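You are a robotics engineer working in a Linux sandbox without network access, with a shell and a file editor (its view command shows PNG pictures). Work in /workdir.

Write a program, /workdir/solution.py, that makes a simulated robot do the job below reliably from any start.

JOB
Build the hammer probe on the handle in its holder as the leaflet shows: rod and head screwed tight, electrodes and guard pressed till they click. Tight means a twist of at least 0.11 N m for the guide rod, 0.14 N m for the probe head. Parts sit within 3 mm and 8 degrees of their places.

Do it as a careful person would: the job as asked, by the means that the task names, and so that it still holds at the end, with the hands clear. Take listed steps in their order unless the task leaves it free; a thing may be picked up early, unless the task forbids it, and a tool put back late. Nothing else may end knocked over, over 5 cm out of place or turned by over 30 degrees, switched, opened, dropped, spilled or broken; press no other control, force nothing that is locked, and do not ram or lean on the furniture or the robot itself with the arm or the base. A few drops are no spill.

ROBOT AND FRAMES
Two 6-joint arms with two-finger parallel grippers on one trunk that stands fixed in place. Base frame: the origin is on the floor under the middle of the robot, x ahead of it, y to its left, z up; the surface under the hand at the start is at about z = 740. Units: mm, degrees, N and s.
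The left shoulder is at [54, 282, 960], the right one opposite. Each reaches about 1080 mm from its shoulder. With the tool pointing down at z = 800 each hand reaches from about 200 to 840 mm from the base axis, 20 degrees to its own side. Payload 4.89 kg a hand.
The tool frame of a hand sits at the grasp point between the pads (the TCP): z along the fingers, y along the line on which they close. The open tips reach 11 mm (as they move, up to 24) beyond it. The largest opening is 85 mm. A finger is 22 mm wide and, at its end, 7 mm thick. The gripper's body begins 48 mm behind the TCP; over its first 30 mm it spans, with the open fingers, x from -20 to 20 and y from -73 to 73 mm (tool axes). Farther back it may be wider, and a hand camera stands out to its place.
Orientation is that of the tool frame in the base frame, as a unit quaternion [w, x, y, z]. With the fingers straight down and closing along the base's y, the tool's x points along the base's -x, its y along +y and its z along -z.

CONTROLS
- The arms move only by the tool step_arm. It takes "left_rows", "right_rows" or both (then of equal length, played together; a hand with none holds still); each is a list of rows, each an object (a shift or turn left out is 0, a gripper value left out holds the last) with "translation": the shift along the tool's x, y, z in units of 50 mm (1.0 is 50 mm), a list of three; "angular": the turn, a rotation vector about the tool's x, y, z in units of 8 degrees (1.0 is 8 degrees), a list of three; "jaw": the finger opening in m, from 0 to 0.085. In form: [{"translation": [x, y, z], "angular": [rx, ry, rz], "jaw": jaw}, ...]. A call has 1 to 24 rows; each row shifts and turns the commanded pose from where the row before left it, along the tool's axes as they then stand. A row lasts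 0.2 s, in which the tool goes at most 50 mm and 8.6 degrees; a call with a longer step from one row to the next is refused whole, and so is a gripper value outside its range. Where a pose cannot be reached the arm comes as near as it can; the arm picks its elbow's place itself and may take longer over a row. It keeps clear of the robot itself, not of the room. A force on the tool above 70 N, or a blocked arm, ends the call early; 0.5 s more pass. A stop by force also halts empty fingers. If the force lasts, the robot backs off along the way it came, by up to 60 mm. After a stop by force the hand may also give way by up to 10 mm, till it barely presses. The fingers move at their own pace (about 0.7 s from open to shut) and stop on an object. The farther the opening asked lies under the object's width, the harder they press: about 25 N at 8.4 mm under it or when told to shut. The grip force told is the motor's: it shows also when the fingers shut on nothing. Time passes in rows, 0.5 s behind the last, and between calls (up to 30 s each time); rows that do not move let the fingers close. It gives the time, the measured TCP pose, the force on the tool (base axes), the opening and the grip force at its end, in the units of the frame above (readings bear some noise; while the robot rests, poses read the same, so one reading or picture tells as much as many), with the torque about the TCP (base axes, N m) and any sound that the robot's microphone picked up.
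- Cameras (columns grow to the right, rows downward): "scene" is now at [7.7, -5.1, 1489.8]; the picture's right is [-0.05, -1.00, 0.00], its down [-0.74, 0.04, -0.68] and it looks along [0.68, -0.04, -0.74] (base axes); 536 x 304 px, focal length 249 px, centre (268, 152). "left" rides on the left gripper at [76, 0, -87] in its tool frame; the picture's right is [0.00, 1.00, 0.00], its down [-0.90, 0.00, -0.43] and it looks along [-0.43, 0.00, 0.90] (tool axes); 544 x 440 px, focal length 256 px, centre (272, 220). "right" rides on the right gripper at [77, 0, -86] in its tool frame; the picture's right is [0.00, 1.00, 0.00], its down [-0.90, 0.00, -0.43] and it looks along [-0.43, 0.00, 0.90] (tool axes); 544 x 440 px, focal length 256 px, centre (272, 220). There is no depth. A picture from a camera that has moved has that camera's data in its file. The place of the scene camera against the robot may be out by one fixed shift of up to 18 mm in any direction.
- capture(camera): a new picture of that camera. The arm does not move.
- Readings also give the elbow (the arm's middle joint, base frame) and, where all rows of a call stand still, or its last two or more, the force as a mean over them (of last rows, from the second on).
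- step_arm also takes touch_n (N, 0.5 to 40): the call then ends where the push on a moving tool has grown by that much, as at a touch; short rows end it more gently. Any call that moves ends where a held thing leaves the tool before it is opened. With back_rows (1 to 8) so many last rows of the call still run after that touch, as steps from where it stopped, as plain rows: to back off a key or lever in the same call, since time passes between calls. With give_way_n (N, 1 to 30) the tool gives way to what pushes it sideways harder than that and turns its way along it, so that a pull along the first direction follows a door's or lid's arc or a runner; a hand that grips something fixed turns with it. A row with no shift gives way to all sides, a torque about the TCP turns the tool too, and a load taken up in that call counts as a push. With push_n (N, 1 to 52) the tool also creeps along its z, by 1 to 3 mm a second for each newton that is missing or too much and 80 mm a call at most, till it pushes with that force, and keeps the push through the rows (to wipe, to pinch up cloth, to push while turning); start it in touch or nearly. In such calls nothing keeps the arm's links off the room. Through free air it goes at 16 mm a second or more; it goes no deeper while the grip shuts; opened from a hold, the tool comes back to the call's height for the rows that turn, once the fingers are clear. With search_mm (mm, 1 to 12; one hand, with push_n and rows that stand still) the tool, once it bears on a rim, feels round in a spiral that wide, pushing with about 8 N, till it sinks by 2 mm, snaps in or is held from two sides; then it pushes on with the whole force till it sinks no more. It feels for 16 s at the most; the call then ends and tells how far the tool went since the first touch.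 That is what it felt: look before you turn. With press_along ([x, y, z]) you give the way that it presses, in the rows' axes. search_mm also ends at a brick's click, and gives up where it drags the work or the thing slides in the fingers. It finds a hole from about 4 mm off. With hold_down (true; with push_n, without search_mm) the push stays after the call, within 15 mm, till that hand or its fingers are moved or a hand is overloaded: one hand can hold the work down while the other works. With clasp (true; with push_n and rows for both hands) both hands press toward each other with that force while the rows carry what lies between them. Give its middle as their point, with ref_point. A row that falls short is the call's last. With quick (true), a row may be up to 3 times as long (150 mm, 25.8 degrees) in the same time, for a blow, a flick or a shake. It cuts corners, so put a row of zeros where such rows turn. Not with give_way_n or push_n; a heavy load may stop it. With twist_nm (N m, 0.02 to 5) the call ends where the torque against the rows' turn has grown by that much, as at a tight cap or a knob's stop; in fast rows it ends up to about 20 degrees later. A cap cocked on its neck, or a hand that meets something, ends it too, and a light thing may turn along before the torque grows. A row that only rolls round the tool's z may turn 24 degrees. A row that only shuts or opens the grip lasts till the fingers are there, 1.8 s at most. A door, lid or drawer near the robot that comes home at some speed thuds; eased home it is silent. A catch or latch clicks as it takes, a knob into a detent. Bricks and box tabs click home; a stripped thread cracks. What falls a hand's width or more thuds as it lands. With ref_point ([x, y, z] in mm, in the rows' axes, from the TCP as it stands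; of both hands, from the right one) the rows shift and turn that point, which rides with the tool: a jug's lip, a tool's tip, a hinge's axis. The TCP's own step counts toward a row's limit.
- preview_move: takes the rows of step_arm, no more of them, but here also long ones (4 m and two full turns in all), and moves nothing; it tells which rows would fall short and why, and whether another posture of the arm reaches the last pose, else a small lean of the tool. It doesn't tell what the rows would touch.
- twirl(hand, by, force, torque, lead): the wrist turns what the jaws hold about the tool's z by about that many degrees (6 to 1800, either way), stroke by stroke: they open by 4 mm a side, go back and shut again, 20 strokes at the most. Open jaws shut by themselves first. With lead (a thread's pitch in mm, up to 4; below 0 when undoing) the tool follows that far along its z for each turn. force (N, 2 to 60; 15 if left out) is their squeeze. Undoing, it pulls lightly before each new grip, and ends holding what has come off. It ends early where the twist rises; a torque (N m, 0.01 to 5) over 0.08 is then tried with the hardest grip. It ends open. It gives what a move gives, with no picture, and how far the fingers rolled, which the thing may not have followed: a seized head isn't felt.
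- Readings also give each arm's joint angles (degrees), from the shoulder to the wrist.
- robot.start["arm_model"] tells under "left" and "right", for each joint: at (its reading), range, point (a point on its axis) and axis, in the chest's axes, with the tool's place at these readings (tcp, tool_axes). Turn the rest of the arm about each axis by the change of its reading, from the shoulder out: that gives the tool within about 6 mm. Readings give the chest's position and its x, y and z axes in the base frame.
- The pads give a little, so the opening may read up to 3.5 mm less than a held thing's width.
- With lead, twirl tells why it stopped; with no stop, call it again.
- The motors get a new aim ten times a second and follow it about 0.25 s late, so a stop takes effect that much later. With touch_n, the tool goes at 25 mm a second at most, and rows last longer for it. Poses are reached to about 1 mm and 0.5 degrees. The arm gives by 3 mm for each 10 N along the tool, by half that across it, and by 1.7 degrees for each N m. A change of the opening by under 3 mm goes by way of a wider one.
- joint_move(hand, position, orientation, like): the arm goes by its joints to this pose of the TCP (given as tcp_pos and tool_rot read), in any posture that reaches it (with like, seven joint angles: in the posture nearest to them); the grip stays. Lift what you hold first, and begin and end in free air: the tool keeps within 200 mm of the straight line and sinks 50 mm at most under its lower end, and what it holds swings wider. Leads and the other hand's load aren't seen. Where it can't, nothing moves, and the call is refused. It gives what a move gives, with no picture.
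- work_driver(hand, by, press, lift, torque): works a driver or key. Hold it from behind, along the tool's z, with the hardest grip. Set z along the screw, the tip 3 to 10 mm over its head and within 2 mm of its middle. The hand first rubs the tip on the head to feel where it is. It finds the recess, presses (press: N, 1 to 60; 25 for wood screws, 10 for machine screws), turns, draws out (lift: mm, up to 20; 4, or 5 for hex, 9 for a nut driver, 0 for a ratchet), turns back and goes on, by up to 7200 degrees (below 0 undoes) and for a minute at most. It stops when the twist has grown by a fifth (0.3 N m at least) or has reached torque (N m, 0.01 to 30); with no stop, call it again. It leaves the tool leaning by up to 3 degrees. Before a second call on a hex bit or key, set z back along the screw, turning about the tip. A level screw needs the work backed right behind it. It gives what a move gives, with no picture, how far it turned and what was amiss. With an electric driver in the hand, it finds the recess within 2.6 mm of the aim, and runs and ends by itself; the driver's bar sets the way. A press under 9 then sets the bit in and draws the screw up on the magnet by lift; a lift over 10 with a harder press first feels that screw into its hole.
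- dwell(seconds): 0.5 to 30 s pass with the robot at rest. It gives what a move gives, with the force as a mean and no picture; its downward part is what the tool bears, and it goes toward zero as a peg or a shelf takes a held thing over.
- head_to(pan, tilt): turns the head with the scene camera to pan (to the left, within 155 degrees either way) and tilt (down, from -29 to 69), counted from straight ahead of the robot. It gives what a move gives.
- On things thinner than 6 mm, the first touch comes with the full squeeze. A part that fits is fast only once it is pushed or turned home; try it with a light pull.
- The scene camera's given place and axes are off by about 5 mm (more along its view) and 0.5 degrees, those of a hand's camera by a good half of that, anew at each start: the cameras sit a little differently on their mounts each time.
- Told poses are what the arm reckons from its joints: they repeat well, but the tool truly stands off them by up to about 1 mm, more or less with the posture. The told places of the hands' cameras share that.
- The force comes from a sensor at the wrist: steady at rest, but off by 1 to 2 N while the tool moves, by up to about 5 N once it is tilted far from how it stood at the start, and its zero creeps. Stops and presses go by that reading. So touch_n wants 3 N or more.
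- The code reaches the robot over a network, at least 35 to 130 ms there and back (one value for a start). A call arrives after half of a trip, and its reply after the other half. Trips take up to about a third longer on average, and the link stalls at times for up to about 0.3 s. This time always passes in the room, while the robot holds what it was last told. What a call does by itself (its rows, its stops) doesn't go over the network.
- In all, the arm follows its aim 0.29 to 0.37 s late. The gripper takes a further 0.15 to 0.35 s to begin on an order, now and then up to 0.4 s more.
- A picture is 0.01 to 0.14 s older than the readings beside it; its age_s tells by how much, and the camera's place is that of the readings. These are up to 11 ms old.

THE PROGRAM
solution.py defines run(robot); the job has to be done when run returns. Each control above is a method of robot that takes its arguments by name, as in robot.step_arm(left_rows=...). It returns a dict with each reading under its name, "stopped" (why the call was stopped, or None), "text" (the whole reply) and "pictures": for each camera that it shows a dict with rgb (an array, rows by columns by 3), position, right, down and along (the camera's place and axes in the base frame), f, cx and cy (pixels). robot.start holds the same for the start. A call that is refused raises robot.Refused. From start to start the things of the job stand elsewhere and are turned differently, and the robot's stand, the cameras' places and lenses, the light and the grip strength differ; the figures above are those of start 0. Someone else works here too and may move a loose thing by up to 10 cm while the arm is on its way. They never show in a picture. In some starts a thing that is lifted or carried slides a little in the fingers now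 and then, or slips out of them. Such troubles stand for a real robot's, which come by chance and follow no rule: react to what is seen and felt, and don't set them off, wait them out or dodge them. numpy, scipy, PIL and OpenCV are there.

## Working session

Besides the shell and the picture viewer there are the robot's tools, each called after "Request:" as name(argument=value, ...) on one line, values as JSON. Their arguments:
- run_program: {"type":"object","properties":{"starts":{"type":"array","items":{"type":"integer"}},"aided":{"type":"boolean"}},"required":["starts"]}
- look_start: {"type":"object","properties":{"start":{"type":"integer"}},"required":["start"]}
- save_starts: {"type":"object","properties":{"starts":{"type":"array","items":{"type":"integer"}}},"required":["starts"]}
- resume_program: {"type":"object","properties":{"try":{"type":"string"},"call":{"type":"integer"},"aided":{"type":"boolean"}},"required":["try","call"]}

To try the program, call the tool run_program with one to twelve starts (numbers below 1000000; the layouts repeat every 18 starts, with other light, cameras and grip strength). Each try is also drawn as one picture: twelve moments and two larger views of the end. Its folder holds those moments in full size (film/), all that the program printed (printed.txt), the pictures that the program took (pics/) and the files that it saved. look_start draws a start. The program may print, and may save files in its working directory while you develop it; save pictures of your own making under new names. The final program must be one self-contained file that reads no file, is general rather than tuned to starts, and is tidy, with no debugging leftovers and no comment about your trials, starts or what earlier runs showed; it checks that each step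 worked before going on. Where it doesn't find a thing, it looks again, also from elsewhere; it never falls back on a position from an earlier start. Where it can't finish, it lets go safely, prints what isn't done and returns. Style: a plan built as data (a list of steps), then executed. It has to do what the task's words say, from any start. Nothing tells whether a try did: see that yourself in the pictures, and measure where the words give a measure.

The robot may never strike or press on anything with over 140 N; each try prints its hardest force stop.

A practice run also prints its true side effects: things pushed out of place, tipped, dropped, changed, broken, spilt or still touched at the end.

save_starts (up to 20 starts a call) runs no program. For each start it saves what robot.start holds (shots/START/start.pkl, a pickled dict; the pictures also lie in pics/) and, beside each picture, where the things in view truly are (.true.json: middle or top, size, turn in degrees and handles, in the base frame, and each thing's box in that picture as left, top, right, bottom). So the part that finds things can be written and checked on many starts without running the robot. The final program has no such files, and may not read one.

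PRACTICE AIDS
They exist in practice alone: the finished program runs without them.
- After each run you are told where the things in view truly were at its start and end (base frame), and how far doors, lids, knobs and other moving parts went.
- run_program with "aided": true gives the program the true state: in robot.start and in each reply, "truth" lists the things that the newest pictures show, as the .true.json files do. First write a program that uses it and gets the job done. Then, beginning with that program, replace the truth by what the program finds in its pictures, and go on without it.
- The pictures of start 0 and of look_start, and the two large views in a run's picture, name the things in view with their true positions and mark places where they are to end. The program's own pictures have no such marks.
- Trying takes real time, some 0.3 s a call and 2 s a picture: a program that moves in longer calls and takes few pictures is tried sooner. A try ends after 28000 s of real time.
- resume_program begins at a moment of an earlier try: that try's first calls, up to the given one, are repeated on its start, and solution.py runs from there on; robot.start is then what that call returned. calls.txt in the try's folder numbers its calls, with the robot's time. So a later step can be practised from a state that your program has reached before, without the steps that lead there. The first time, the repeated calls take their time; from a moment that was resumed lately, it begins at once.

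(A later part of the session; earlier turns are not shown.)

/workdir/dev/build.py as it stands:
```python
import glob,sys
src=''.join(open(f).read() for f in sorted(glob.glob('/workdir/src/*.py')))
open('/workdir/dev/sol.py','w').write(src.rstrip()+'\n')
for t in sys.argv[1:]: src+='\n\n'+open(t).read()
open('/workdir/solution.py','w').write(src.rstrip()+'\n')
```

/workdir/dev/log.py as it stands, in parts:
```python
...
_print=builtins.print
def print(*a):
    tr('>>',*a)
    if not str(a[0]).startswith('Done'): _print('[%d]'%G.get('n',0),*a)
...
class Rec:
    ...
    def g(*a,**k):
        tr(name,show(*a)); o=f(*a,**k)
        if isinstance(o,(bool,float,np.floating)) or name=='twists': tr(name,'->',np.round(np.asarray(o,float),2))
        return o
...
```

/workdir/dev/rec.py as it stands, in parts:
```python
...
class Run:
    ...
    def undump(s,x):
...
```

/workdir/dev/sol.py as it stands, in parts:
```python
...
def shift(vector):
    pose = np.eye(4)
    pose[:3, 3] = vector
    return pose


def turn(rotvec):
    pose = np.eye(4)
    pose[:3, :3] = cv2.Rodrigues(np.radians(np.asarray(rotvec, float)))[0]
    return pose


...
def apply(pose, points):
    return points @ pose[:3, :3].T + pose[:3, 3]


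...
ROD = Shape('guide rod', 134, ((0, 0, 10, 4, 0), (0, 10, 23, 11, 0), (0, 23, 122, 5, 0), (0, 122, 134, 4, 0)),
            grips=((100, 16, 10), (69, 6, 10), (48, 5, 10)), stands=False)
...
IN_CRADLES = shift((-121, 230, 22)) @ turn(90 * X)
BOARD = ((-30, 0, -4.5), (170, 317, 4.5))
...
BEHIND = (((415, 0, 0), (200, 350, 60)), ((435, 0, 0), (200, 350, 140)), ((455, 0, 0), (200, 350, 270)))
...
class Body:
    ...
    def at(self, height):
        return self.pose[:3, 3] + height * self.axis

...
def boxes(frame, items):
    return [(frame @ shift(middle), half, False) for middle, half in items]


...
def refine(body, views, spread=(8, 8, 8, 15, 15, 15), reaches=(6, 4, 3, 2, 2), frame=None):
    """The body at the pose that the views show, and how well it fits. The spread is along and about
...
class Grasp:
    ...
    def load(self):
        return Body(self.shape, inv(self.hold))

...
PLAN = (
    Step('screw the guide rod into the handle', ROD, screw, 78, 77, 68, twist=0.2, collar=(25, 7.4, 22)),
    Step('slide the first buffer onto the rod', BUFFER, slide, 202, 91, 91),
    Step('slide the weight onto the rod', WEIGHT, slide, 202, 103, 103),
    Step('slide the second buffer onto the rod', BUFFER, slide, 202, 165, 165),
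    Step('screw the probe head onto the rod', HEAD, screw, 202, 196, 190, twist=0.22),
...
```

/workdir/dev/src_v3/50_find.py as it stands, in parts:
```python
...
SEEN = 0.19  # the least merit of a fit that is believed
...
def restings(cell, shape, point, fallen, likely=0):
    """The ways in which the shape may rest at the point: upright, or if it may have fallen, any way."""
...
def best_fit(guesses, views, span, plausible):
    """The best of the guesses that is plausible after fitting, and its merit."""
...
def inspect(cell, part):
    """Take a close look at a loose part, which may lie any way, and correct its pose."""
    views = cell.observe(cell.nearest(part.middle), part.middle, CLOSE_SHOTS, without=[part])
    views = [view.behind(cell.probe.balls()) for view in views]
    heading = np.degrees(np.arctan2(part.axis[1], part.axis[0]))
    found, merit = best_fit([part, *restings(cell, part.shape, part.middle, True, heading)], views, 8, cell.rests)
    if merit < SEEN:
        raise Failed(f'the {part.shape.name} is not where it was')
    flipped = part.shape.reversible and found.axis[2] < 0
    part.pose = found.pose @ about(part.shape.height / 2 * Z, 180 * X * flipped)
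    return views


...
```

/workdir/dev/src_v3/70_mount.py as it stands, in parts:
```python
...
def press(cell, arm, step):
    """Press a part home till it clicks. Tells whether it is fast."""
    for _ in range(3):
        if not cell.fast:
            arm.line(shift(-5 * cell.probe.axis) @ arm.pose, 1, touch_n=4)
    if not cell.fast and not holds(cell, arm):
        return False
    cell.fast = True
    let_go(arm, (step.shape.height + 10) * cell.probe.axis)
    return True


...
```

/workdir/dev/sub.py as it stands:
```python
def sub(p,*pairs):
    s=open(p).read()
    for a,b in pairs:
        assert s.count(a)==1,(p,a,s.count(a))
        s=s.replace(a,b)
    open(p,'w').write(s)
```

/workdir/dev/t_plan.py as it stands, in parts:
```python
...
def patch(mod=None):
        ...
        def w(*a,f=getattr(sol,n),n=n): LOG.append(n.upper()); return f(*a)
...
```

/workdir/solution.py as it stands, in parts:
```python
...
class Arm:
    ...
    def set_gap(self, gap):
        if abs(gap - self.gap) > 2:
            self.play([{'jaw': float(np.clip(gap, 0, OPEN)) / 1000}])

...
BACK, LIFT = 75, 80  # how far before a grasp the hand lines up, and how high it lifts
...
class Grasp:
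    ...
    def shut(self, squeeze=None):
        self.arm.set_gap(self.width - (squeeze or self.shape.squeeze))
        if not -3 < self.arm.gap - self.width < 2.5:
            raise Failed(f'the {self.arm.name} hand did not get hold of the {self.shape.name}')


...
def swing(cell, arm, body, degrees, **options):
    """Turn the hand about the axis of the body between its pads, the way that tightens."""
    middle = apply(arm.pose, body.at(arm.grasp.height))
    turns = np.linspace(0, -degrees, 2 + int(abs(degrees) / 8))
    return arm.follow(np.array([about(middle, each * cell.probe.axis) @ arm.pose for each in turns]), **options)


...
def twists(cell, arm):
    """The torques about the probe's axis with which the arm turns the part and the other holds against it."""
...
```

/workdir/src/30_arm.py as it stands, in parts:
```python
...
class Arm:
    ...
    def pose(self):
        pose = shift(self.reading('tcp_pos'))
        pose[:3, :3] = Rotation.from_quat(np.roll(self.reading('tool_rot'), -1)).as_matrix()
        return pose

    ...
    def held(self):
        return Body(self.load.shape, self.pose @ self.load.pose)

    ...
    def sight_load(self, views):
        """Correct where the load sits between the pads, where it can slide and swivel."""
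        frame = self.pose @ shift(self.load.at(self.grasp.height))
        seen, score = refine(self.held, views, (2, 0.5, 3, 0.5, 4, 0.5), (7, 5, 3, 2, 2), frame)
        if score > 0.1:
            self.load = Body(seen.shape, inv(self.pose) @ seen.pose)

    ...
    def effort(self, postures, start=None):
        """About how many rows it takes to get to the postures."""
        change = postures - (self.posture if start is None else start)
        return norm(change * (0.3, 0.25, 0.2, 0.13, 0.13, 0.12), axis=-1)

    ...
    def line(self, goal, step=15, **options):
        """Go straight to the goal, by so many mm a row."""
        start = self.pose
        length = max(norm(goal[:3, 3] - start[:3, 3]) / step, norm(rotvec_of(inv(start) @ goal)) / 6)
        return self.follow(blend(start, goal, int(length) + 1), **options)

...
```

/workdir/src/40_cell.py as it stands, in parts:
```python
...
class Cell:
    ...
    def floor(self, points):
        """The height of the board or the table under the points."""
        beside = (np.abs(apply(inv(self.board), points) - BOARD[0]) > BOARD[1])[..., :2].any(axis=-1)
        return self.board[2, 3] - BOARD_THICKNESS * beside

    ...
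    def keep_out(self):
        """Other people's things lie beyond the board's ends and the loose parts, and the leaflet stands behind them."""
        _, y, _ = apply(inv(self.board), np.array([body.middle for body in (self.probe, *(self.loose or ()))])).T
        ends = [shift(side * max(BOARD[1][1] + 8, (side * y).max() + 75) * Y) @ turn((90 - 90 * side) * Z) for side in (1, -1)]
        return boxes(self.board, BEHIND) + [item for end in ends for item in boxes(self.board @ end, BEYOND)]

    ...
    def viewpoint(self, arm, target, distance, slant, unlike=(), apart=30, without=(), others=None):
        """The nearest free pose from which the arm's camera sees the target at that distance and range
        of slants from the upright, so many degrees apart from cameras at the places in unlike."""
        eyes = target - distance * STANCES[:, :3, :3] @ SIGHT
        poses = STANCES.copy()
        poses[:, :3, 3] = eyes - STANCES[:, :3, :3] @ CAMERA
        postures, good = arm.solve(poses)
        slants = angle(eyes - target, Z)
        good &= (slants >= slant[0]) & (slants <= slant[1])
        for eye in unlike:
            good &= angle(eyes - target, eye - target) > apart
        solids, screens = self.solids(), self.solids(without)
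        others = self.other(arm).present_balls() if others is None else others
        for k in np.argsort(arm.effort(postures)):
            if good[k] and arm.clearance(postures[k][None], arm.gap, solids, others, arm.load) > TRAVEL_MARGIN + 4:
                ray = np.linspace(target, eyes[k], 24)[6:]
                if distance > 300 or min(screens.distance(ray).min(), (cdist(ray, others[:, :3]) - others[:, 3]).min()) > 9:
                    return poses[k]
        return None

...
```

```bash
cd /workdir && cat > /tmp/e.py <<'EOF'
from sub import sub
sub('/workdir/src/30_arm.py',
("""        frame = self.pose @ shift(self.load.at(self.grasp.height))
        seen, score = refine(self.held, views, (2, 0.5, 3, 0.5, 4, 0.5), (7, 5, 3, 2, 2), frame)
        if score > 0.1:
""","""        frame, spread = self.pose @ shift(self.load.at(self.grasp.height)), (2, 0.5, 3, 0.5, 4, 0.5)
        seen, score = refine(self.held, views, spread, (7, 5, 3, 2, 2), frame)
        for slip in (turn(6 * Y), turn(-6 * Y), shift(6 * Z), shift(12 * Z)):
            slipped = Body(seen.shape, frame @ slip @ inv(frame) @ self.held.pose)
            rival, rival_score = refine(slipped, views, spread, (3, 2, 2), frame)
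            if rival_score > score + 0.025:
                seen, score = rival, rival_score
        if score > 0.1:
"""))
sub('/workdir/src/70_mount.py',
("""    for _ in range(3):
        if not cell.fast:
            arm.line(shift(-5 * cell.probe.axis) @ arm.pose, 1, touch_n=4)
""","""    for push in (4, 7, 11):
        if not cell.fast:
            arm.line(shift(-(2 + 0.6 * push) * cell.probe.axis) @ arm.pose, 1, touch_n=push)
"""))
sub('/workdir/src/40_cell.py',
("""        _, y, _ = apply(inv(self.board), np.array([body.middle for body in (self.probe, *(self.loose or ()))])).T
""","""        x, y, _ = apply(inv(self.board), np.array([body.middle for body in (self.probe, *(self.loose or ()))])).T
        back = shift(np.clip(x.max() - BOARD[0][0] - BOARD[1][0] - 40, 0, 60) * X)
"""),
("return boxes(self.board, BEHIND) +","return boxes(self.board @ back, BEHIND) +"))
EOF
dev/py /tmp/e.py; python dev/build.py; awk '$1>=34 && $1<=58' runs/024_start59/trace.txt | grep -v "^[0-9]* [0-9]*    [lr] [0-9]*   p" | cut -c1-160 | head -24; grep -E "^(45[0-9]|47[0-9]|49[0-9]) .*(found|best_fit)" runs/024_start55/trace.txt | cut -c1-150; dev/py dev/rec.py 024/59:40:inspect:2:130 024/55:458:inspect:5:52
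```

```text
36 57 found guard [627.5, -154.1, 777.2] err[0.5, -0.1, 0.2] tilt 0/0 yaw 0/144.0
36 57 found probe head [771.6, -172.1, 763.6] err[0.6, -0.1, 0.6] tilt 0/0 yaw 89/89.0
36 57 found buffer [595.1, 14.0, 755.6] err[0.1, -0.0, 0.6] tilt 1/0 yaw 0/179.0
36 57 found buffer [575.8, -219.2, 754.7] err[0.8, -0.2, -0.3] tilt 4/0 yaw -0/-139.0
36 57 found slide weight [933.0, 117.1, 772.3] err[0.0, 0.1, 1.3] tilt 0/0 yaw -0/40.0
36 57 found guide rod [639.7, 143.7, 766.0] err[0.7, 0.7, -5.0] tilt 87/90 yaw -0/0.0
36 57 found electrode [659.0, -295.5, 770.7] err[2.0, -0.5, -0.3] tilt 2/0 yaw 0/81.0
36 57 found electrode [897.7, -84.7, 772.6] err[0.7, 0.3, 1.6] tilt 1/0 yaw 0/21.0
36 57 missing []
36 57 inspect 
40 65 best_fit guide rod [38, 40] merit 0.25 err[-2.4, 4.4, -15.6] tilt 91/90 yaw 92/0.0
40 65 >> Setback (screw the guide rod into the handle): neither hand can get at the guide rod
40 65 stand_back 
41 89 ===== screw the guide rod into the handle
41 89 examine 
45 95 refine sight_probe handle [43, 45] score 0.60 moved [0.3, -0.6, 0.5] 0.2 err[0.4, -0.8, 1.0] tilt 0/0 yaw 0/-90.0
45 95 refine examine guide rod [43, 45] merit 0.07 err[116.8, -169.1, 113.7] tilt 2/90 yaw 0/0.0
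45 95 survey 
55 112 found guard [627.9, -153.9, 776.5] err[0.9, 0.1, -0.5] tilt 0/0 yaw -0/144.0
55 112 found probe head [771.7, -172.3, 763.4] err[0.7, -0.3, 0.4] tilt 1/0 yaw 89/89.0
55 112 found buffer [595.2, 14.6, 755.1] err[0.2, 0.6, 0.1] tilt 2/0 yaw 0/179.0
55 112 found buffer [575.8, -219.3, 754.2] err[0.8, -0.3, -0.8] tilt 3/0 yaw -0/-139.0
55 112 found slide weight [933.3, 117.1, 772.4] err[0.3, 0.1, 1.4] tilt 1/0 yaw -0/40.0
55 112 found guide rod [638.2, 143.7, 770.8] err[-0.8, 0.7, -0.2] tilt 91/90 yaw -1/0.0
454 847 found guard [695.6, -118.7, 777.7] err[0.6, 0.3, 0.7] tilt 1/0 yaw 0/101.0
454 847 found electrode [786.0, -105.6, 756.7] err[-1.0, -0.6, 1.7] tilt 89/90 yaw -102/164.0
458 856 best_fit electrode [456, 458] merit 0.12 err[0.2, 0.3, 0.1] tilt 88/90 yaw -103/164.0
473 883 found guard [695.4, -118.6, 777.9] err[0.4, 0.4, 0.9] tilt 0/0 yaw 0/101.0
473 883 found electrode [786.4, -105.1, 755.3] err[-0.6, -0.1, 0.3] tilt 85/90 yaw -102/164.0
477 891 best_fit electrode [475, 477] merit 0.13 err[-0.2, 0.3, 0.3] tilt 88/90 yaw -99/164.0
492 918 found guard [695.5, -118.8, 777.5] err[0.5, 0.2, 0.5] tilt 1/0 yaw 0/101.0
492 918 found electrode [786.4, -105.7, 755.2] err[-0.6, -0.7, 0.2] tilt 88/90 yaw -103/164.0
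496 926 best_fit electrode [494, 496] merit 0.23 err[-0.4, 0.1, 0.5] tilt 88/90 yaw -104/164.0
```

View /tmp/m.png

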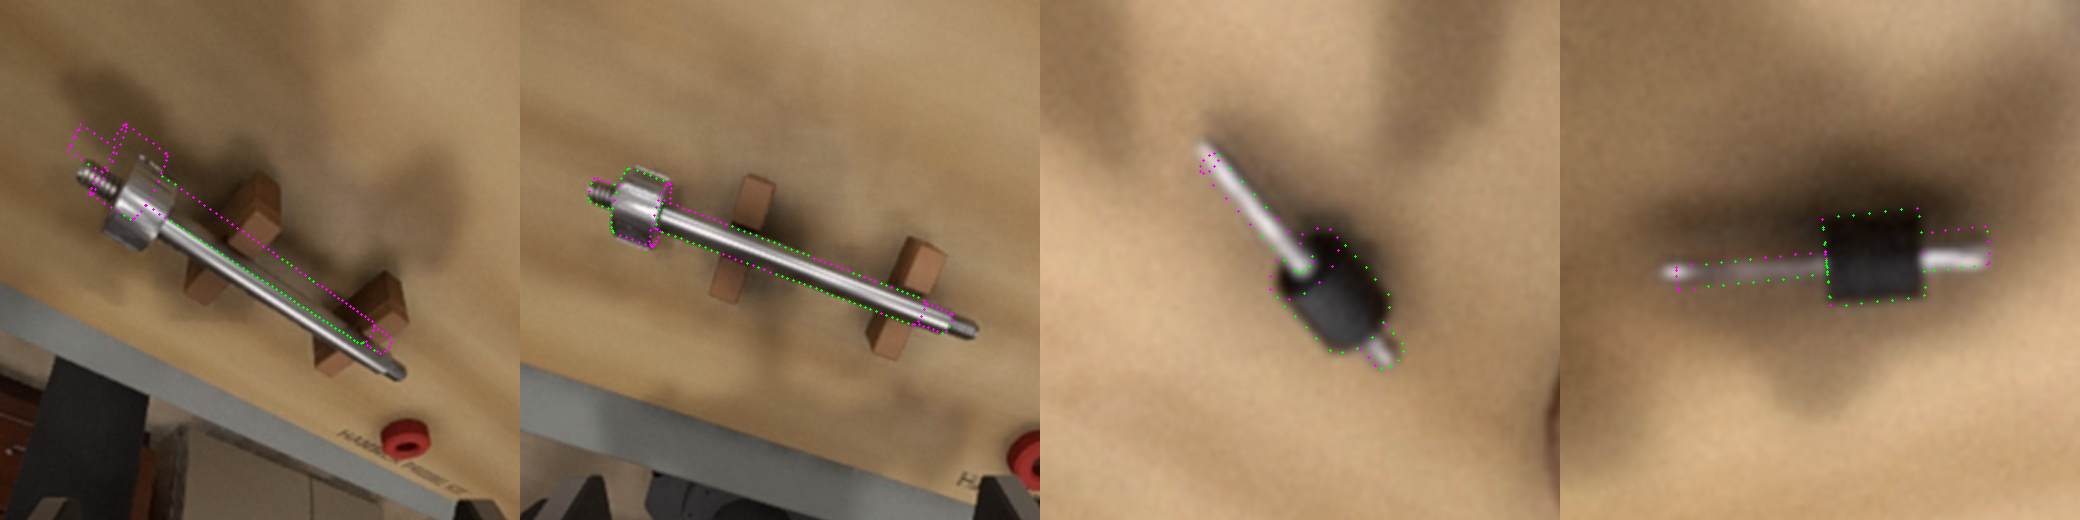

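```bash
cd /workdir && cat > /tmp/e.py <<'EOF'
from sub import sub
sub('/workdir/src/50_find.py',
("""    found, merit = best_fit([part, *restings(cell, part.shape, part.middle, True, heading)], views, 8, cell.rests)
    if merit < SEEN:
""","""    guesses = [part, *restings(cell, part.shape, part.middle, True, heading)]
    if part.shape is ROD:
        guesses.append(Body(ROD, cell.board @ IN_CRADLES))
    found, merit = best_fit(guesses, views, 8, cell.rests)
    if merit < SEEN / 2 or merit < SEEN and norm(found.middle - part.middle) > 3:
"""),
('''    """Take a close look at a loose part, which may lie any way, and correct its pose."""''',
'''    """Take a close look at a loose part, which may lie any way, and correct its pose.
    A faint fit is believed if it is just where the part was seen before."""'''))
EOF
dev/py /tmp/e.py; python dev/build.py; cat > dev/t_insp.py <<'EOF'
import glob,re,collections
from rec import *
from multiprocessing import Pool
def one(d):
    run,st=re.findall(r'(\d+)_start(\d+)',d)[0]; R=Run(run,st); out=[]
    for e in R.vis:
        if e[0]=='best_fit' and e[1]=='inspect' and e[3][1][1][0]=='guide rod':
            cell,part,views=R.undump(e[3]); cell.observe=lambda *a,**k:views
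            T=[t for w in views for t in (w.truth or []) if t['name']=='guide rod']
            if not T: continue
            try: inspect(cell,part); out.append('%s/%s:%d %.1f'%(run,st,e[2],norm(part.middle-T[0]['centre'])))
            except Failed as x: out.append('%s/%s:%d FAIL'%(run,st,e[2]))
    return out
with Pool(2) as p: print(*sum(p.map(one,sorted(glob.glob('/workdir/runs/02[234]_start*')+glob.glob('/workdir/runs/019_start*'))),[]),sep='; ')
EOF
dev/py dev/t_insp.py; time dev/py dev/t_plan.py | cut -c1-190
```

```text
019/24:39 1.6; 019/25:39 1.1; 019/26:39 0.9; 019/27:39 1.1; 019/28:40 0.8; 019/29:39 1.4; 019/30:40 2.3; 019/31:40 1.4; 019/32:40 0.4; 019/33:39 1.0; 019/34:39 1.8; 019/35:39 2.1; 022/40:39 1.2; 022/41:39 1.2; 022/42:39 0.7; 022/43:39 1.0; 022/44:39 1.0; 022/45:39 0.7; 022/46:40 1.0; 022/47:40 1.1; 022/48:39 1.3; 022/49:39 1.7; 022/50:40 0.9; 022/51:40 0.7; 023/40:39 1.6; 023/48:39 2.5; 024/52:40 0.8; 024/53:39 1.6; 024/54:40 1.5; 024/55:39 0.9; 024/56:39 1.2; 024/56:73 1.1; 024/57:39 1.8; 024/58:40 0.8; 024/58:72 0.4; 024/59:40 0.7; 024/59:60 1.0; 024/60:39 0.7; 024/61:39 1.0
0 sim 654 calls 303 cpu 12 rod:l90@69 HAND_OVER rod:r han:l50 rod:r span24 rod:r50@25 buf:l wei:l buf:r hea:l han:r50 hea:l ele:l ele:r gua:l24
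1 sim 657 calls 301 cpu 13 rod:l90@69 HAND_OVER rod:r han:l50 rod:r span24 rod:r50@25 buf:l wei:l buf:r hea:r han:l50 hea:r ele:l ele:r gua:r
2 sim 669 calls 304 cpu 13 rod:l-90@69 HAND_OVER rod:r han:l50 rod:r span24 rod:r50@25 buf:r wei:l buf:l hea:r han:l50 hea:r ele:r gua:r
3 sim 668 calls 303 cpu 10 rod:l90@69 HAND_OVER rod:r han:l50 rod:r span24 rod:r50@25 buf:r wei:l buf:l hea:r han:l50 hea:r ele:r gua:r
4 sim 645 calls 300 cpu 11 rod:l90@69 HAND_OVER rod:r han:l50 rod:r span24 rod:r50@25 buf:r wei:l buf:r hea:l han:r42 hea:l ele:r gua:r
5 sim 652 calls 302 cpu 13 rod:l90@69 HAND_OVER rod:r han:l50 rod:r span24 rod:r50@25 buf:l wei:l12 buf:r hea:r han:l50 hea:r ele:r gua:r
6 sim 656 calls 304 cpu 12 rod:l-90@69 HAND_OVER rod:r han:l50 rod:r span24 rod:r50@25 buf:l wei:l buf:r hea:l han:r50 hea:l ele:l ele:r gua:l
7 sim 638 calls 293 cpu 12 rod:l90@69 HAND_OVER rod:r han:l50 rod:r span24 rod:r50@25 buf:r24@8 wei:l buf:r hea:r han:l50 hea:r ele:r gua:r
8 sim 652 calls 297 cpu 13 rod:l90@69 HAND_OVER rod:r han:l50 rod:r span24 rod:r50@25 buf:l wei:l12 buf:r hea:r han:l50 hea:r ele:r gua:r
9 sim 651 calls 302 cpu 10 rod:l90@69 HAND_OVER rod:r han:l50 rod:r span24 rod:r50@25 buf:l wei:l buf:r hea:r han:l50 hea:r ele:r gua:r
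10 sim 646 calls 301 cpu 10 rod:l90@69 HAND_OVER rod:r han:l50 rod:r span24 rod:r50@25 buf:r wei:l buf:r hea:r han:l50 hea:r ele:r gua:r
11 sim 681 calls 313 cpu 14 rod:l90@69 HAND_OVER rod:r han:l50 rod:r span24 rod:r50@25 buf:r wei:l buf:l hea:r12 SET_DOWN hea:r han:l50 hea:r ele:r ele:l gua:r
12 sim 686 calls 319 cpu 13 rod:l-90@69 HAND_OVER rod:r han:l50 rod:r span24 rod:r50@25 buf:l wei:l buf:l hea:r24@11 SET_DOWN hea:r han:l50 hea:r ele:l12 ele:l gua:r
13 sim 673 calls 307 cpu 10 rod:l90@69 HAND_OVER rod:r han:l50 rod:r span24 rod:r50@25 buf:r12 wei:l buf:l hea:l han:r50 hea:l ele:l24 ele:r gua:r
14 sim 690 calls 317 cpu 16 rod:l90@69 HAND_OVER rod:r han:l50 rod:r span24 rod:r50@25 buf:r wei:l buf:l hea:r12 SET_DOWN hea:r han:l50 hea:r ele:l12 ele:l gua:r
15 sim 684 calls 315 cpu 14 rod:l90@69 HAND_OVER rod:r han:l50 rod:r span24 rod:r50@25 buf:r wei:l buf:l hea:l24@11 SET_DOWN hea:r han:l50 hea:r ele:r gua:r
16 sim 644 calls 292 cpu 13 rod:l90@69 HAND_OVER rod:r han:l50 rod:r span24 rod:r50@25 buf:r12o wei:l buf:r hea:l han:r50 hea:l ele:r gua:r
17 sim 669 calls 302 cpu 12 rod:l-90@69 HAND_OVER rod:r han:l50 rod:r span24 rod:r50@25 buf:l wei:l buf:r hea:l han:r50 hea:l ele:r ele:l gua:l
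real	1m56.830s
user	3m49.812s
sys	0m0.287s
```

```bash
cd /workdir && cat > /tmp/e.py <<'EOF'
from sub import sub
sub('/workdir/src/40_cell.py',
("        for k in np.argsort(arm.effort(postures)):\n","        for k in np.argsort(arm.effort(postures) + self.random.uniform(0, 4 * self.setbacks, len(poses))):\n"))
EOF
dev/py /tmp/e.py; python dev/build.py; cat > dev/t_far.py <<'EOF'
import t_fall
from t_fall import *
old=t_fall.setup
def setup2(seed,k,how):
    r,cell,step,b,gap=old(seed,k,how); rng=np.random.default_rng(seed)
    p=apply(cell.board,np.array([rng.uniform(185,240),rng.uniform(-200,200),0]))
    b.pose=shift((p-b.middle)*(X+Y))@b.pose; b.pose=shift(Z*(cell.floor(p)-b.lowest))@b.pose
    return r,cell,step,b,gap
t_fall.setup=setup2
patch()
with Pool(2) as p:
    for k,how in((6,'lie'),(1,'up'),(4,'up')):
        R=p.map(t_fall.one,[(s,k,how) for s in range(10)],1)
        print(PLAN[k].shape.name,how,sum(r[2] for r in R))
        for r in R:
            if not r[2]: print('   ',r[3][:170])
EOF
time timeout 550 dev/py dev/t_far.py
```

```text
electrode lie 4
    seed 2 at [199. -81.] gap 26 cpu 2 NOSHOVE !!  electrode
    seed 4 at [237.   5.] gap 35 cpu 2 NOSHOVE !!  electrode
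    seed 5 at [229. 123.] gap 29 cpu 0 NOSHOVE !!  electrode
    seed 6 at [215. -63.] gap 7 cpu 1 NOSHOVE !!  electrode
    seed 7 at [219. 159.] gap 24 cpu 1 NOSHOVE !!  electrode
    seed 8 at [203. 195.] gap 26 cpu 0 NOSHOVE !!  electrode
buffer up 9
    seed 3 at [ 190. -105.] gap 15 cpu 1 NOSHOVE !!  buffer
probe head up 10
real	0m23.424s
user	0m44.431s
sys	0m0.206s
```

```bash
cd /workdir && grep -l crack runs/*/trace.txt | wc -l; cat > dev/undo.py <<'EOF'
# ---- dev: measures the breakaway torque after tightening, then tightens again
_tg=tighten; _lg=let_go
def tighten(cell,arm,step):
    G['tight']=(cell,step)
    try: return _tg(cell,arm,step)
    finally: G['tight']=None
def let_go(arm,way):
    if G.get('tight') and abs(norm(way)-BACK)<0.01 and way@arm.pose[:3,2]<-BACK+0.1:
        (cell,step),g=G['tight'],arm.grasp; G['tight']=None
        arm.set_gap(g.opening); zero=(twists(cell,arm)+twists(cell,arm))/2; g.shut(); out=[]
        for _ in range(5):
            swing(cell,arm,g.load,-1.0); out.append(zero-twists(cell,arm))
        _print('undo',step.shape.name,' '.join('%.2f'%np.mean(o) for o in out))
        for _ in range(14):
            swing(cell,arm,g.load,1.5)
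            if np.mean(twists(cell,arm)-zero)>step.twist: break
    return _lg(arm,way)
EOF
python dev/build.py dev/log.py dev/fault.py dev/undo.py && python -c "import ast;ast.parse(open('solution.py').read())" && rm -rf dev/src_v3 && cp -r src dev/src_v3
```

```text
0
```

Request:
run_program(starts=[62,63,64,65,66,67,68,69], aided=true)

```text
start 62: the program ran to its end; ended at 777 s after 420 calls; force stops 0; side effects: none; picture: runs/026_start62/film.png
truly, at the start (base frame, mm): rubber buffer middle [708.0, 155.0, 755.0], turned 78.0 degrees; rubber buffer middle [675.0, -352.0, 755.0], turned -41.0 degrees; slide weight middle [822.0, 161.0, 780.0], turned -56.0 degrees; guide rod middle [639.0, 93.0, 771.0], turned 0.0 degrees; probe head middle [542.0, -150.0, 760.0], turned -102.0 degrees; electrode middle [799.0, -160.0, 771.0], turned 123.0 degrees; electrode middle [657.0, -166.0, 771.0], turned 65.0 degrees; electrode guard middle [666.0, -25.0, 777.0], turned 14.0 degrees; probe handle middle [760.0, -70.0, 788.0], turned -90.0 degrees; hammer probe parts board middle [730.0, -70.0, 761.0], turned -90.0 degrees; folded teal t-shirt middle [673.0, -508.0, 771.0], turned -89.0 degrees; folded teal t-shirt middle [666.0, -503.0, 750.0], turned -91.0 degrees
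truly, at the end (base frame, mm): rubber buffer middle [760.0, -72.0, 846.0], turned 71.0 degrees; rubber buffer middle [606.0, -90.0, 755.0], turned 37.0 degrees; slide weight middle [760.0, -72.0, 883.0], turned -150.0 degrees; guide rod middle [760.0, -73.0, 884.0], turned 73.0 degrees; probe head middle [542.0, -151.0, 759.0], turned -105.0 degrees; electrode middle [657.0, -169.0, 771.0], turned 65.0 degrees; electrode guard middle [666.0, -28.0, 777.0], turned 14.0 degrees; folded teal t-shirt middle [673.0, -508.0, 771.0], turned -89.0 degrees; folded teal t-shirt middle [666.0, -503.0, 750.0], turned -91.0 degrees; red long-sleeved top middle [800.0, 348.0, 768.0], its own corners (two of the hem, then the upper outer ends) [[813.0, 264.0, 744.0], [769.0, 273.0, 741.0], [727.0, 352.0, 755.0], [798.0, 408.0, 755.0]], the middle of its top edge [719.0, 369.0, 753.0], 15% lying open
[47] FAULT guide rod [-121.  163.   29.]
[50] Setback (screw the guide rod into the handle): the guide rod slipped out of the left hand
undo guide rod 0.14 0.17 0.23 0.23 0.19
[245] FAULT slide weight [ 62. 231.  58.]
[247] Setback (slide the weight onto the rod): the slide weight slipped out of the left hand
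[311] Setback (slide the second buffer onto the rod): the buffer slipped out of the right hand
[332] Setback (slide the second buffer onto the rod): the buffer is not where it was
[354] Setback (slide the second buffer onto the rod): the buffer has moved
[373] Setback (slide the second buffer onto the rod): neither hand can get at the buffer
[402] Setback (slide the second buffer onto the rod): there is no free way for the left arm
[405] Setback (slide the second buffer onto the rod): there is no free way for the left arm
[408] Setback (slide the second buffer onto the rod): there is no free way for the left arm
[411] Setback (slide the second buffer onto the rod): there is no free way for the left arm
[420] Not done: slide the second buffer onto the rod
[420] Not done: screw the probe head onto the rod
[420] Not done: press the first electrode into the head
[420] Not done: press the second electrode into the head
[420] Not done: press the guard onto the head
sim 777 real 1481 cpu 63 calls 420

start 63: the program ran to its end; ended at 1191 s after 681 calls; force stops 0; side effects: none; picture: runs/026_start63/film.png
truly, at the start (base frame, mm): rubber buffer middle [506.0, 33.0, 753.0], turned -56.0 degrees; rubber buffer middle [525.0, -213.0, 755.0], turned -60.0 degrees; slide weight middle [683.0, 150.0, 780.0], turned -40.0 degrees; guide rod middle [589.0, 93.0, 771.0], turned 0.0 degrees; probe head middle [828.0, -127.0, 763.0], turned -164.0 degrees; electrode middle [825.0, -306.0, 771.0], turned 31.0 degrees; electrode middle [524.0, -150.0, 771.0], turned -130.0 degrees; electrode guard middle [758.0, -357.0, 777.0], turned -107.0 degrees; probe handle middle [710.0, -70.0, 788.0], turned -90.0 degrees; hammer probe parts board middle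 [680.0, -70.0, 761.0], turned -90.0 degrees; folded teal t-shirt middle [623.0, -508.0, 771.0], turned -89.0 degrees; folded teal t-shirt middle [616.0, -503.0, 750.0], turned -91.0 degrees; red long-sleeved top middle [750.0, 348.0, 768.0], its own corners (two of the hem, then the upper outer ends) [[763.0, 264.0, 744.0], [719.0, 273.0, 741.0], [677.0, 352.0, 755.0], [748.0, 408.0, 755.0]], the middle of its top edge [669.0, 369.0, 753.0], 15% lying open
truly, at the end (base frame, mm): rubber buffer middle [708.0, -71.0, 846.0], turned -39.0 degrees; rubber buffer middle [709.0, -71.0, 920.0], turned -49.0 degrees; slide weight middle [709.0, -71.0, 883.0], turned -44.0 degrees; guide rod middle [708.0, -70.0, 884.0], turned -101.0 degrees; probe head middle [708.0, -70.0, 954.0], turned -24.0 degrees; electrode middle [697.0, -65.0, 982.0], turned 54.0 degrees; electrode middle [720.0, -76.0, 982.0], turned -124.0 degrees; electrode guard middle [708.0, -70.0, 983.0], turned -86.0 degrees; folded teal t-shirt middle [623.0, -508.0, 771.0], turned -89.0 degrees; folded teal t-shirt middle [616.0, -503.0, 750.0], turned -91.0 degrees; red long-sleeved top middle [750.0, 348.0, 768.0], its own corners (two of the hem, then the upper outer ends) [[763.0, 264.0, 744.0], [719.0, 273.0, 741.0], [677.0, 352.0, 755.0], [748.0, 408.0, 755.0]], the middle of its top edge [669.0, 369.0, 753.0], 15% lying open
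[49] FAULT guide rod [-80.  71. 171.]
[51] Setback (screw the guide rod into the handle): the guide rod slipped out of the left hand
undo guide rod 0.19 0.22 0.20 0.20 0.14
[253] Setback (slide the weight onto the rod): the slide weight slipped out of the left hand
[284] Setback (slide the weight onto the rod): the slide weight slipped out of the left hand
[355] FAULT buffer [  1.   0. 230.]
[357] Setback (slide the second buffer onto the rod): the buffer slipped out of the right hand
[385] Setback (screw the probe head onto the rod): the probe head has moved
[413] Setback (screw the probe head onto the rod): the probe head slipped out of the right hand
[441] FAULT probe head [  60. -129.   26.]
[445] Setback (screw the probe head onto the rod): the probe head slipped out of the right hand
undo probe head 0.18 0.19 0.20 0.16 0.15
[586] Setback (press the first electrode into the head): there is no free way for the left arm
[586] Setback (press the first electrode into the head): there is no free way for the left arm
sim 1191 real 2317 cpu 65 calls 681

start 64: the program ran to its end; ended at 1036 s after 578 calls; force stops 0; side effects: none; picture: runs/026_start64/film.png
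truly, at the start (base frame, mm): rubber buffer middle [588.0, -15.0, 755.0], turned -132.0 degrees; rubber buffer middle [550.0, -248.0, 755.0], turned -51.0 degrees; slide weight middle [656.0, 168.0, 780.0], turned 34.0 degrees; guide rod middle [589.0, 93.0, 771.0], turned 0.0 degrees; probe head middle [625.0, -109.0, 763.0], turned -39.0 degrees; electrode middle [792.0, -112.0, 771.0], turned -104.0 degrees; electrode middle [561.0, -131.0, 771.0], turned -143.0 degrees; electrode guard middle [881.0, -274.0, 768.0], turned -141.0 degrees; probe handle middle [710.0, -70.0, 788.0], turned -90.0 degrees; hammer probe parts board middle [680.0, -70.0, 761.0], turned -90.0 degrees; folded teal t-shirt middle [623.0, -508.0, 771.0], turned -89.0 degrees; folded teal t-shirt middle [616.0, -503.0, 750.0], turned -91.0 degrees; red long-sleeved top middle [750.0, 348.0, 768.0], its own corners (two of the hem, then the upper outer ends) [[763.0, 264.0, 744.0], [719.0, 273.0, 741.0], [677.0, 352.0, 755.0], [748.0, 408.0, 755.0]], the middle of its top edge [669.0, 369.0, 753.0], 15% lying open; yellow t-shirt middle [843.0, -495.0, 769.0], its own corners (two of the hem, then the upper outer ends) [[892.0, -515.0, 742.0], [826.0, -510.0, 741.0], [758.0, -516.0, 741.0], [909.0, -457.0, 741.0]], the middle of its top edge [789.0, -480.0, 762.0], 20% lying open
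truly, at the end (base frame, mm): rubber buffer middle [711.0, -70.0, 846.0], turned -137.0 degrees; rubber buffer middle [710.0, -71.0, 920.0], turned -33.0 degrees; slide weight middle [710.0, -70.0, 883.0], turned 16.0 degrees; guide rod middle [711.0, -70.0, 884.0], turned 74.0 degrees; probe head middle [711.0, -70.0, 954.0], turned -14.0 degrees; electrode guard middle [711.0, -70.0, 983.0], turned -125.0 degrees; folded teal t-shirt middle [623.0, -508.0, 771.0], turned -89.0 degrees; folded teal t-shirt middle [616.0, -503.0, 750.0], turned -91.0 degrees; red long-sleeved top middle [750.0, 348.0, 768.0], its own corners (two of the hem, then the upper outer ends) [[763.0, 264.0, 744.0], [719.0, 273.0, 741.0], [677.0, 352.0, 755.0], [748.0, 408.0, 755.0]], the middle of its top edge [669.0, 369.0, 753.0], 15% lying open
[47] FAULT guide rod [-121.  162.   36.]
[49] Setback (screw the guide rod into the handle): the guide rod slipped out of the left hand
undo guide rod 0.06 0.08 0.08 0.07 0.10
undo probe head 0.18 0.19 0.21 0.19 0.17
[428] FAULT electrode [ 13.  -2. 263.]
[430] Setback (press the first electrode into the head): the electrode slipped out of the right hand
[473] FAULT electrode [-149.  -60.   34.]
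[475] Setback (press the second electrode into the head): the electrode slipped out of the right hand
[543] FAULT guard [  1.  -1. 297.]
[545] Setback (press the guard onto the head): the guard slipped out of the right hand
sim 1036 real 2202 cpu 44 calls 578

start 65: the program ran to its end; ended at 1033 s after 607 calls; force stops 0; side effects: none; picture: runs/026_start65/film.png
truly, at the start (base frame, mm): rubber buffer middle [696.0, 200.0, 755.0], turned 28.0 degrees; rubber buffer middle [656.0, -86.0, 755.0], turned -76.0 degrees; slide weight middle [593.0, 297.0, 780.0], turned -76.0 degrees; guide rod middle [589.0, 193.0, 771.0], turned 0.0 degrees; probe head middle [720.0, -37.0, 763.0], turned -21.0 degrees; electrode middle [646.0, -33.0, 771.0], turned 168.0 degrees; electrode middle [596.0, 17.0, 771.0], turned -123.0 degrees; electrode guard middle [741.0, -230.0, 777.0], turned 140.0 degrees; red long-sleeved top middle [750.0, 448.0, 768.0], its own corners (two of the hem, then the upper outer ends) [[763.0, 364.0, 744.0], [719.0, 373.0, 741.0], [677.0, 452.0, 755.0], [748.0, 508.0, 755.0]], the middle of its top edge [669.0, 469.0, 753.0], 15% lying open; probe handle middle [710.0, 30.0, 788.0], turned -90.0 degrees; hammer probe parts board middle [680.0, 30.0, 761.0], turned -90.0 degrees
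truly, at the end (base frame, mm): rubber buffer middle [709.0, 30.0, 920.0], turned 10.0 degrees; slide weight middle [709.0, 30.0, 883.0], turned -92.0 degrees; guide rod middle [710.0, 30.0, 884.0], turned 72.0 degrees; probe head middle [710.0, 30.0, 954.0], turned 91.0 degrees; electrode guard middle [710.0, 30.0, 983.0], turned 159.0 degrees; folded teal t-shirt middle [623.0, -408.0, 771.0], turned -89.0 degrees; folded teal t-shirt middle [617.0, -403.0, 750.0], turned -91.0 degrees; red long-sleeved top middle [750.0, 448.0, 768.0], its own corners (two of the hem, then the upper outer ends) [[763.0, 364.0, 744.0], [719.0, 373.0, 741.0], [677.0, 452.0, 755.0], [748.0, 508.0, 755.0]], the middle of its top edge [669.0, 469.0, 753.0], 15% lying open; yellow t-shirt middle [843.0, -395.0, 769.0], its own corners (two of the hem, then the upper outer ends) [[892.0, -415.0, 742.0], [826.0, -410.0, 741.0], [758.0, -416.0, 741.0], [909.0, -357.0, 741.0]], the middle of its top edge [789.0, -380.0, 762.0], 20% lying open
[47] FAULT guide rod [-121.  163.   25.]
undo guide rod 0.11 0.13 0.14 0.16 0.19
[257] Setback (slide the first buffer onto the rod): the buffer does not go on
undo probe head 0.18 0.18 0.20 0.22 0.21
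[469] FAULT electrode [-64. -63.  76.]
[471] Setback (press the first electrode into the head): the electrode slipped out of the right hand
[559] Setback (press the guard onto the head): the guard has moved
sim 1033 real 2222 cpu 40 calls 607

start 66: the program ran to its end; ended at 851 s after 509 calls; force stops 0; side effects: none; picture: runs/026_start66/film.png
truly, at the start (base frame, mm): rubber buffer middle [519.0, 185.0, 755.0], turned 141.0 degrees; rubber buffer middle [790.0, 91.0, 755.0], turned 146.0 degrees; slide weight middle [599.0, 6.0, 780.0], turned 151.0 degrees; guide rod middle [589.0, 243.0, 771.0], turned 0.0 degrees; probe head middle [857.0, -164.0, 762.0], turned -97.0 degrees; electrode middle [562.0, 52.0, 771.0], turned 100.0 degrees; electrode middle [696.0, 149.0, 771.0], turned -162.0 degrees; electrode guard middle [815.0, 15.0, 777.0], turned 71.0 degrees; probe handle middle [710.0, 80.0, 788.0], turned -90.0 degrees; hammer probe parts board middle [680.0, 80.0, 761.0], turned -90.0 degrees; red long-sleeved top middle [750.0, 498.0, 768.0], its own corners (two of the hem, then the upper outer ends) [[763.0, 414.0, 744.0], [719.0, 423.0, 741.0], [677.0, 502.0, 755.0], [748.0, 558.0, 755.0]], the middle of its top edge [669.0, 519.0, 753.0], 15% lying open; folded teal t-shirt middle [623.0, -358.0, 771.0], turned -89.0 degrees; folded teal t-shirt middle [617.0, -353.0, 750.0], turned -91.0 degrees
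truly, at the end (base frame, mm): rubber buffer middle [710.0, 79.0, 920.0], turned 136.0 degrees; slide weight middle [710.0, 79.0, 883.0], turned 168.0 degrees; guide rod middle [710.0, 79.0, 884.0], turned 95.0 degrees; probe head middle [710.0, 79.0, 954.0], turned 137.0 degrees; electrode guard middle [710.0, 79.0, 983.0], turned 68.0 degrees; folded teal t-shirt middle [623.0, -358.0, 771.0], turned -89.0 degrees; folded teal t-shirt middle [617.0, -353.0, 750.0], turned -91.0 degrees; red long-sleeved top middle [750.0, 498.0, 768.0], its own corners (two of the hem, then the upper outer ends) [[763.0, 414.0, 744.0], [719.0, 423.0, 741.0], [677.0, 502.0, 755.0], [748.0, 558.0, 755.0]], the middle of its top edge [669.0, 519.0, 753.0], 15% lying open; yellow t-shirt middle [843.0, -345.0, 769.0], its own corners (two of the hem, then the upper outer ends) [[892.0, -365.0, 742.0], [826.0, -360.0, 741.0], [758.0, -366.0, 741.0], [909.0, -307.0, 741.0]], the middle of its top edge [789.0, -330.0, 762.0], 20% lying open; probe handle middle [710.0, 79.0, 788.0], turned -89.0 degrees
undo guide rod 0.12 0.14 0.13 0.12 0.18
undo probe head 0.15 0.15 0.15 0.16 0.14
[407] FAULT electrode [  9.  -9. 255.]
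[409] Setback (press the first electrode into the head): the electrode slipped out of the left hand
sim 851 real 1774 cpu 39 calls 509

start 67: the program ran to its end; ended at 1642 s after 860 calls; force stops 0; side effects: none; picture: runs/026_start67/film.png
truly, at the start (base frame, mm): rubber buffer middle [722.0, -80.0, 755.0], turned 160.0 degrees; rubber buffer middle [826.0, 176.0, 755.0], turned 138.0 degrees; slide weight middle [764.0, 237.0, 780.0], turned -68.0 degrees; guide rod middle [589.0, 143.0, 771.0], turned 0.0 degrees; probe head middle [500.0, 38.0, 761.0], turned 70.0 degrees; electrode middle [672.0, 7.0, 771.0], turned -97.0 degrees; electrode middle [627.0, -126.0, 771.0], turned 134.0 degrees; electrode guard middle [598.0, -182.0, 777.0], turned -12.0 degrees; red long-sleeved top middle [750.0, 398.0, 768.0], its own corners (two of the hem, then the upper outer ends) [[763.0, 314.0, 744.0], [719.0, 323.0, 741.0], [677.0, 402.0, 755.0], [748.0, 458.0, 755.0]], the middle of its top edge [669.0, 419.0, 753.0], 15% lying open; folded teal t-shirt middle [623.0, -458.0, 771.0], turned -89.0 degrees; folded teal t-shirt middle [616.0, -453.0, 750.0], turned -91.0 degrees; probe handle middle [710.0, -20.0, 788.0], turned -90.0 degrees; hammer probe parts board middle [680.0, -20.0, 761.0], turned -90.0 degrees
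truly, at the end (base frame, mm): rubber buffer middle [710.0, -19.0, 846.0], turned 166.0 degrees; slide weight middle [710.0, -20.0, 883.0], turned -84.0 degrees; guide rod middle [710.0, -20.0, 884.0], turned -75.0 degrees; probe head middle [710.0, -20.0, 954.0], turned 28.0 degrees; electrode middle [584.0, -159.0, 755.0], turned 82.0 degrees; electrode guard middle [592.0, -194.0, 777.0], turned -15.0 degrees; folded teal t-shirt middle [623.0, -458.0, 771.0], turned -89.0 degrees; folded teal t-shirt middle [616.0, -453.0, 750.0], turned -91.0 degrees; red long-sleeved top middle [750.0, 398.0, 768.0], its own corners (two of the hem, then the upper outer ends) [[763.0, 314.0, 744.0], [719.0, 323.0, 741.0], [677.0, 402.0, 755.0], [748.0, 458.0, 755.0]], the middle of its top edge [669.0, 419.0, 753.0], 15% lying open
[63] FAULT guide rod [-21.   3. 165.]
[65] Setback (screw the guide rod into the handle): the guide rod slipped out of the right hand
[107] Setback (screw the guide rod into the handle): the guide rod is not where it was
[153] Setback (screw the guide rod into the handle): neither hand can get at the guide rod
[198] Setback (screw the guide rod into the handle): neither hand can get at the guide rod
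undo guide rod 0.20 0.20 0.21 0.22 0.27
[472] Setback (screw the probe head onto the rod): the probe head is not where it was
[511] FAULT probe head [-210.   59.   39.]
[513] Setback (screw the probe head onto the rod): the probe head slipped out of the left hand
undo probe head 0.21 0.19 0.21 0.20 0.18
[651] FAULT electrode [-58.  44.  73.]
[653] Setback (press the first electrode into the head): the electrode slipped out of the left hand
[709] Setback (press the second electrode into the head): neither hand can get at the electrode
[738] Setback (press the second electrode into the head): neither hand can get at the electrode
[758] Setback (press the second electrode into the head): neither hand can get at the electrode
[778] Setback (press the second electrode into the head): neither hand can get at the electrode
[798] Setback (press the second electrode into the head): neither hand can get at the electrode
[818] Setback (press the second electrode into the head): neither hand can get at the electrode
[837] Setback (press the second electrode into the head): neither hand can get at the electrode
[858] Setback (press the second electrode into the head): the electrode has moved
[860] Not done: press the second electrode into the head
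[860] Not done: press the guard onto the head
sim 1642 real 3016 cpu 240 calls 860

start 68: the program ran to its end; ended at 1003 s after 571 calls; force stops 0; side effects: none; picture: runs/026_start68/film.png
truly, at the start (base frame, mm): rubber buffer middle [830.0, 175.0, 755.0], turned -135.0 degrees; rubber buffer middle [641.0, -26.0, 755.0], turned 166.0 degrees; slide weight middle [832.0, 272.0, 780.0], turned 173.0 degrees; guide rod middle [589.0, 193.0, 771.0], turned 0.0 degrees; probe head middle [889.0, -18.0, 754.0], turned 65.0 degrees; electrode middle [577.0, 24.0, 771.0], turned 127.0 degrees; electrode middle [762.0, 86.0, 771.0], turned -111.0 degrees; electrode guard middle [580.0, -98.0, 777.0], turned -67.0 degrees; probe handle middle [710.0, 30.0, 788.0], turned -90.0 degrees; hammer probe parts board middle [680.0, 30.0, 761.0], turned -90.0 degrees; folded teal t-shirt middle [623.0, -408.0, 771.0], turned -89.0 degrees; folded teal t-shirt middle [617.0, -403.0, 750.0], turned -91.0 degrees; red long-sleeved top middle [750.0, 448.0, 768.0], its own corners (two of the hem, then the upper outer ends) [[763.0, 364.0, 744.0], [719.0, 373.0, 741.0], [677.0, 452.0, 755.0], [748.0, 508.0, 755.0]], the middle of its top edge [669.0, 469.0, 753.0], 15% lying open; yellow t-shirt middle [843.0, -395.0, 769.0], its own corners (two of the hem, then the upper outer ends) [[892.0, -415.0, 742.0], [826.0, -410.0, 741.0], [758.0, -416.0, 741.0], [909.0, -357.0, 741.0]], the middle of its top edge [789.0, -380.0, 762.0], 20% lying open
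truly, at the end (base frame, mm): rubber buffer middle [710.0, 30.0, 920.0], turned -159.0 degrees; rubber buffer middle [709.0, 30.0, 846.0], turned 153.0 degrees; slide weight middle [710.0, 30.0, 883.0], turned 150.0 degrees; guide rod middle [709.0, 30.0, 884.0], turned 84.0 degrees; probe head middle [709.0, 30.0, 954.0], turned -96.0 degrees; electrode guard middle [709.0, 30.0, 983.0], turned -59.0 degrees; folded teal t-shirt middle [623.0, -408.0, 771.0], turned -89.0 degrees; folded teal t-shirt middle [617.0, -403.0, 750.0], turned -91.0 degrees; red long-sleeved top middle [750.0, 448.0, 768.0], its own corners (two of the hem, then the upper outer ends) [[763.0, 364.0, 744.0], [719.0, 373.0, 741.0], [677.0, 452.0, 755.0], [748.0, 508.0, 755.0]], the middle of its top edge [669.0, 469.0, 753.0], 15% lying open; yellow t-shirt middle [843.0, -395.0, 769.0], its own corners (two of the hem, then the upper outer ends) [[892.0, -415.0, 742.0], [826.0, -410.0, 741.0], [758.0, -416.0, 741.0], [909.0, -357.0, 741.0]], the middle of its top edge [789.0, -380.0, 762.0], 20% lying open
[64] FAULT guide rod [  0.  -1. 175.]
undo guide rod 0.15 0.13 0.13 0.16 0.14
[273] FAULT probe head [180. -47.  12.]
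undo probe head 0.19 0.22 0.20 0.20 0.21
[412] FAULT electrode [52. 57. 51.]
[414] Setback (press the first electrode into the head): the electrode slipped out of the left hand
[475] FAULT electrode [-133.   -5.   89.]
[477] Setback (press the second electrode into the head): the electrode slipped out of the left hand
[515] Setback (press the second electrode into the head): the electrode has shifted in the hand
sim 1003 real 2081 cpu 38 calls 571

start 69: the program ran to its end; ended at 1109 s after 638 calls; force stops 0; side effects: none; picture: runs/026_start69/film.png
truly, at the start (base frame, mm): rubber buffer middle [862.0, -45.0, 755.0], turned -50.0 degrees; rubber buffer middle [573.0, 42.0, 755.0], turned 58.0 degrees; slide weight middle [686.0, 76.0, 780.0], turned -94.0 degrees; guide rod middle [639.0, 143.0, 771.0], turned 0.0 degrees; probe head middle [916.0, 98.0, 760.0], turned 50.0 degrees; electrode middle [687.0, -197.0, 771.0], turned -116.0 degrees; electrode middle [551.0, -17.0, 762.0], turned 105.0 degrees; electrode guard middle [879.0, -144.0, 777.0], turned 126.0 degrees; probe handle middle [760.0, -20.0, 788.0], turned -90.0 degrees; red long-sleeved top middle [800.0, 398.0, 768.0], its own corners (two of the hem, then the upper outer ends) [[813.0, 314.0, 744.0], [769.0, 323.0, 741.0], [727.0, 402.0, 755.0], [798.0, 458.0, 755.0]], the middle of its top edge [719.0, 419.0, 753.0], 15% lying open; hammer probe parts board middle [730.0, -20.0, 761.0], turned -90.0 degrees; folded teal t-shirt middle [673.0, -458.0, 771.0], turned -89.0 degrees; folded teal t-shirt middle [666.0, -453.0, 750.0], turned -91.0 degrees
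truly, at the end (base frame, mm): rubber buffer middle [760.0, -20.0, 846.0], turned -42.0 degrees; rubber buffer middle [760.0, -21.0, 920.0], turned 62.0 degrees; slide weight middle [760.0, -21.0, 883.0], turned -88.0 degrees; guide rod middle [760.0, -20.0, 884.0], turned 79.0 degrees; probe head middle [760.0, -20.0, 954.0], turned -178.0 degrees; electrode middle [772.0, -20.0, 982.0], turned -99.0 degrees; electrode middle [747.0, -21.0, 982.0], turned 137.0 degrees; electrode guard middle [760.0, -20.0, 983.0], turned 143.0 degrees; folded teal t-shirt middle [673.0, -458.0, 771.0], turned -89.0 degrees; folded teal t-shirt middle [666.0, -453.0, 750.0], turned -91.0 degrees; red long-sleeved top middle [800.0, 398.0, 768.0], its own corners (two of the hem, then the upper outer ends) [[813.0, 314.0, 744.0], [769.0, 323.0, 741.0], [727.0, 402.0, 755.0], [798.0, 458.0, 755.0]], the middle of its top edge [719.0, 419.0, 753.0], 15% lying open
undo guide rod 0.18 0.18 0.16 0.13 0.19
[301] FAULT probe head [-125.  -25.   94.]
[303] Setback (screw the probe head onto the rod): the probe head slipped out of the left hand
undo probe head 0.15 0.13 0.15 0.13 0.13
[426] FAULT electrode [ -73. -177.   76.]
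[428] Setback (press the first electrode into the head): the electrode slipped out of the right hand
[488] Setback (press the second electrode into the head): the electrode slipped out of the right hand
[528] Setback (press the second electrode into the head): the electrode is not where it was
[563] Setback (press the second electrode into the head): the electrode has shifted in the hand
sim 1109 real 2114 cpu 51 calls 638
```

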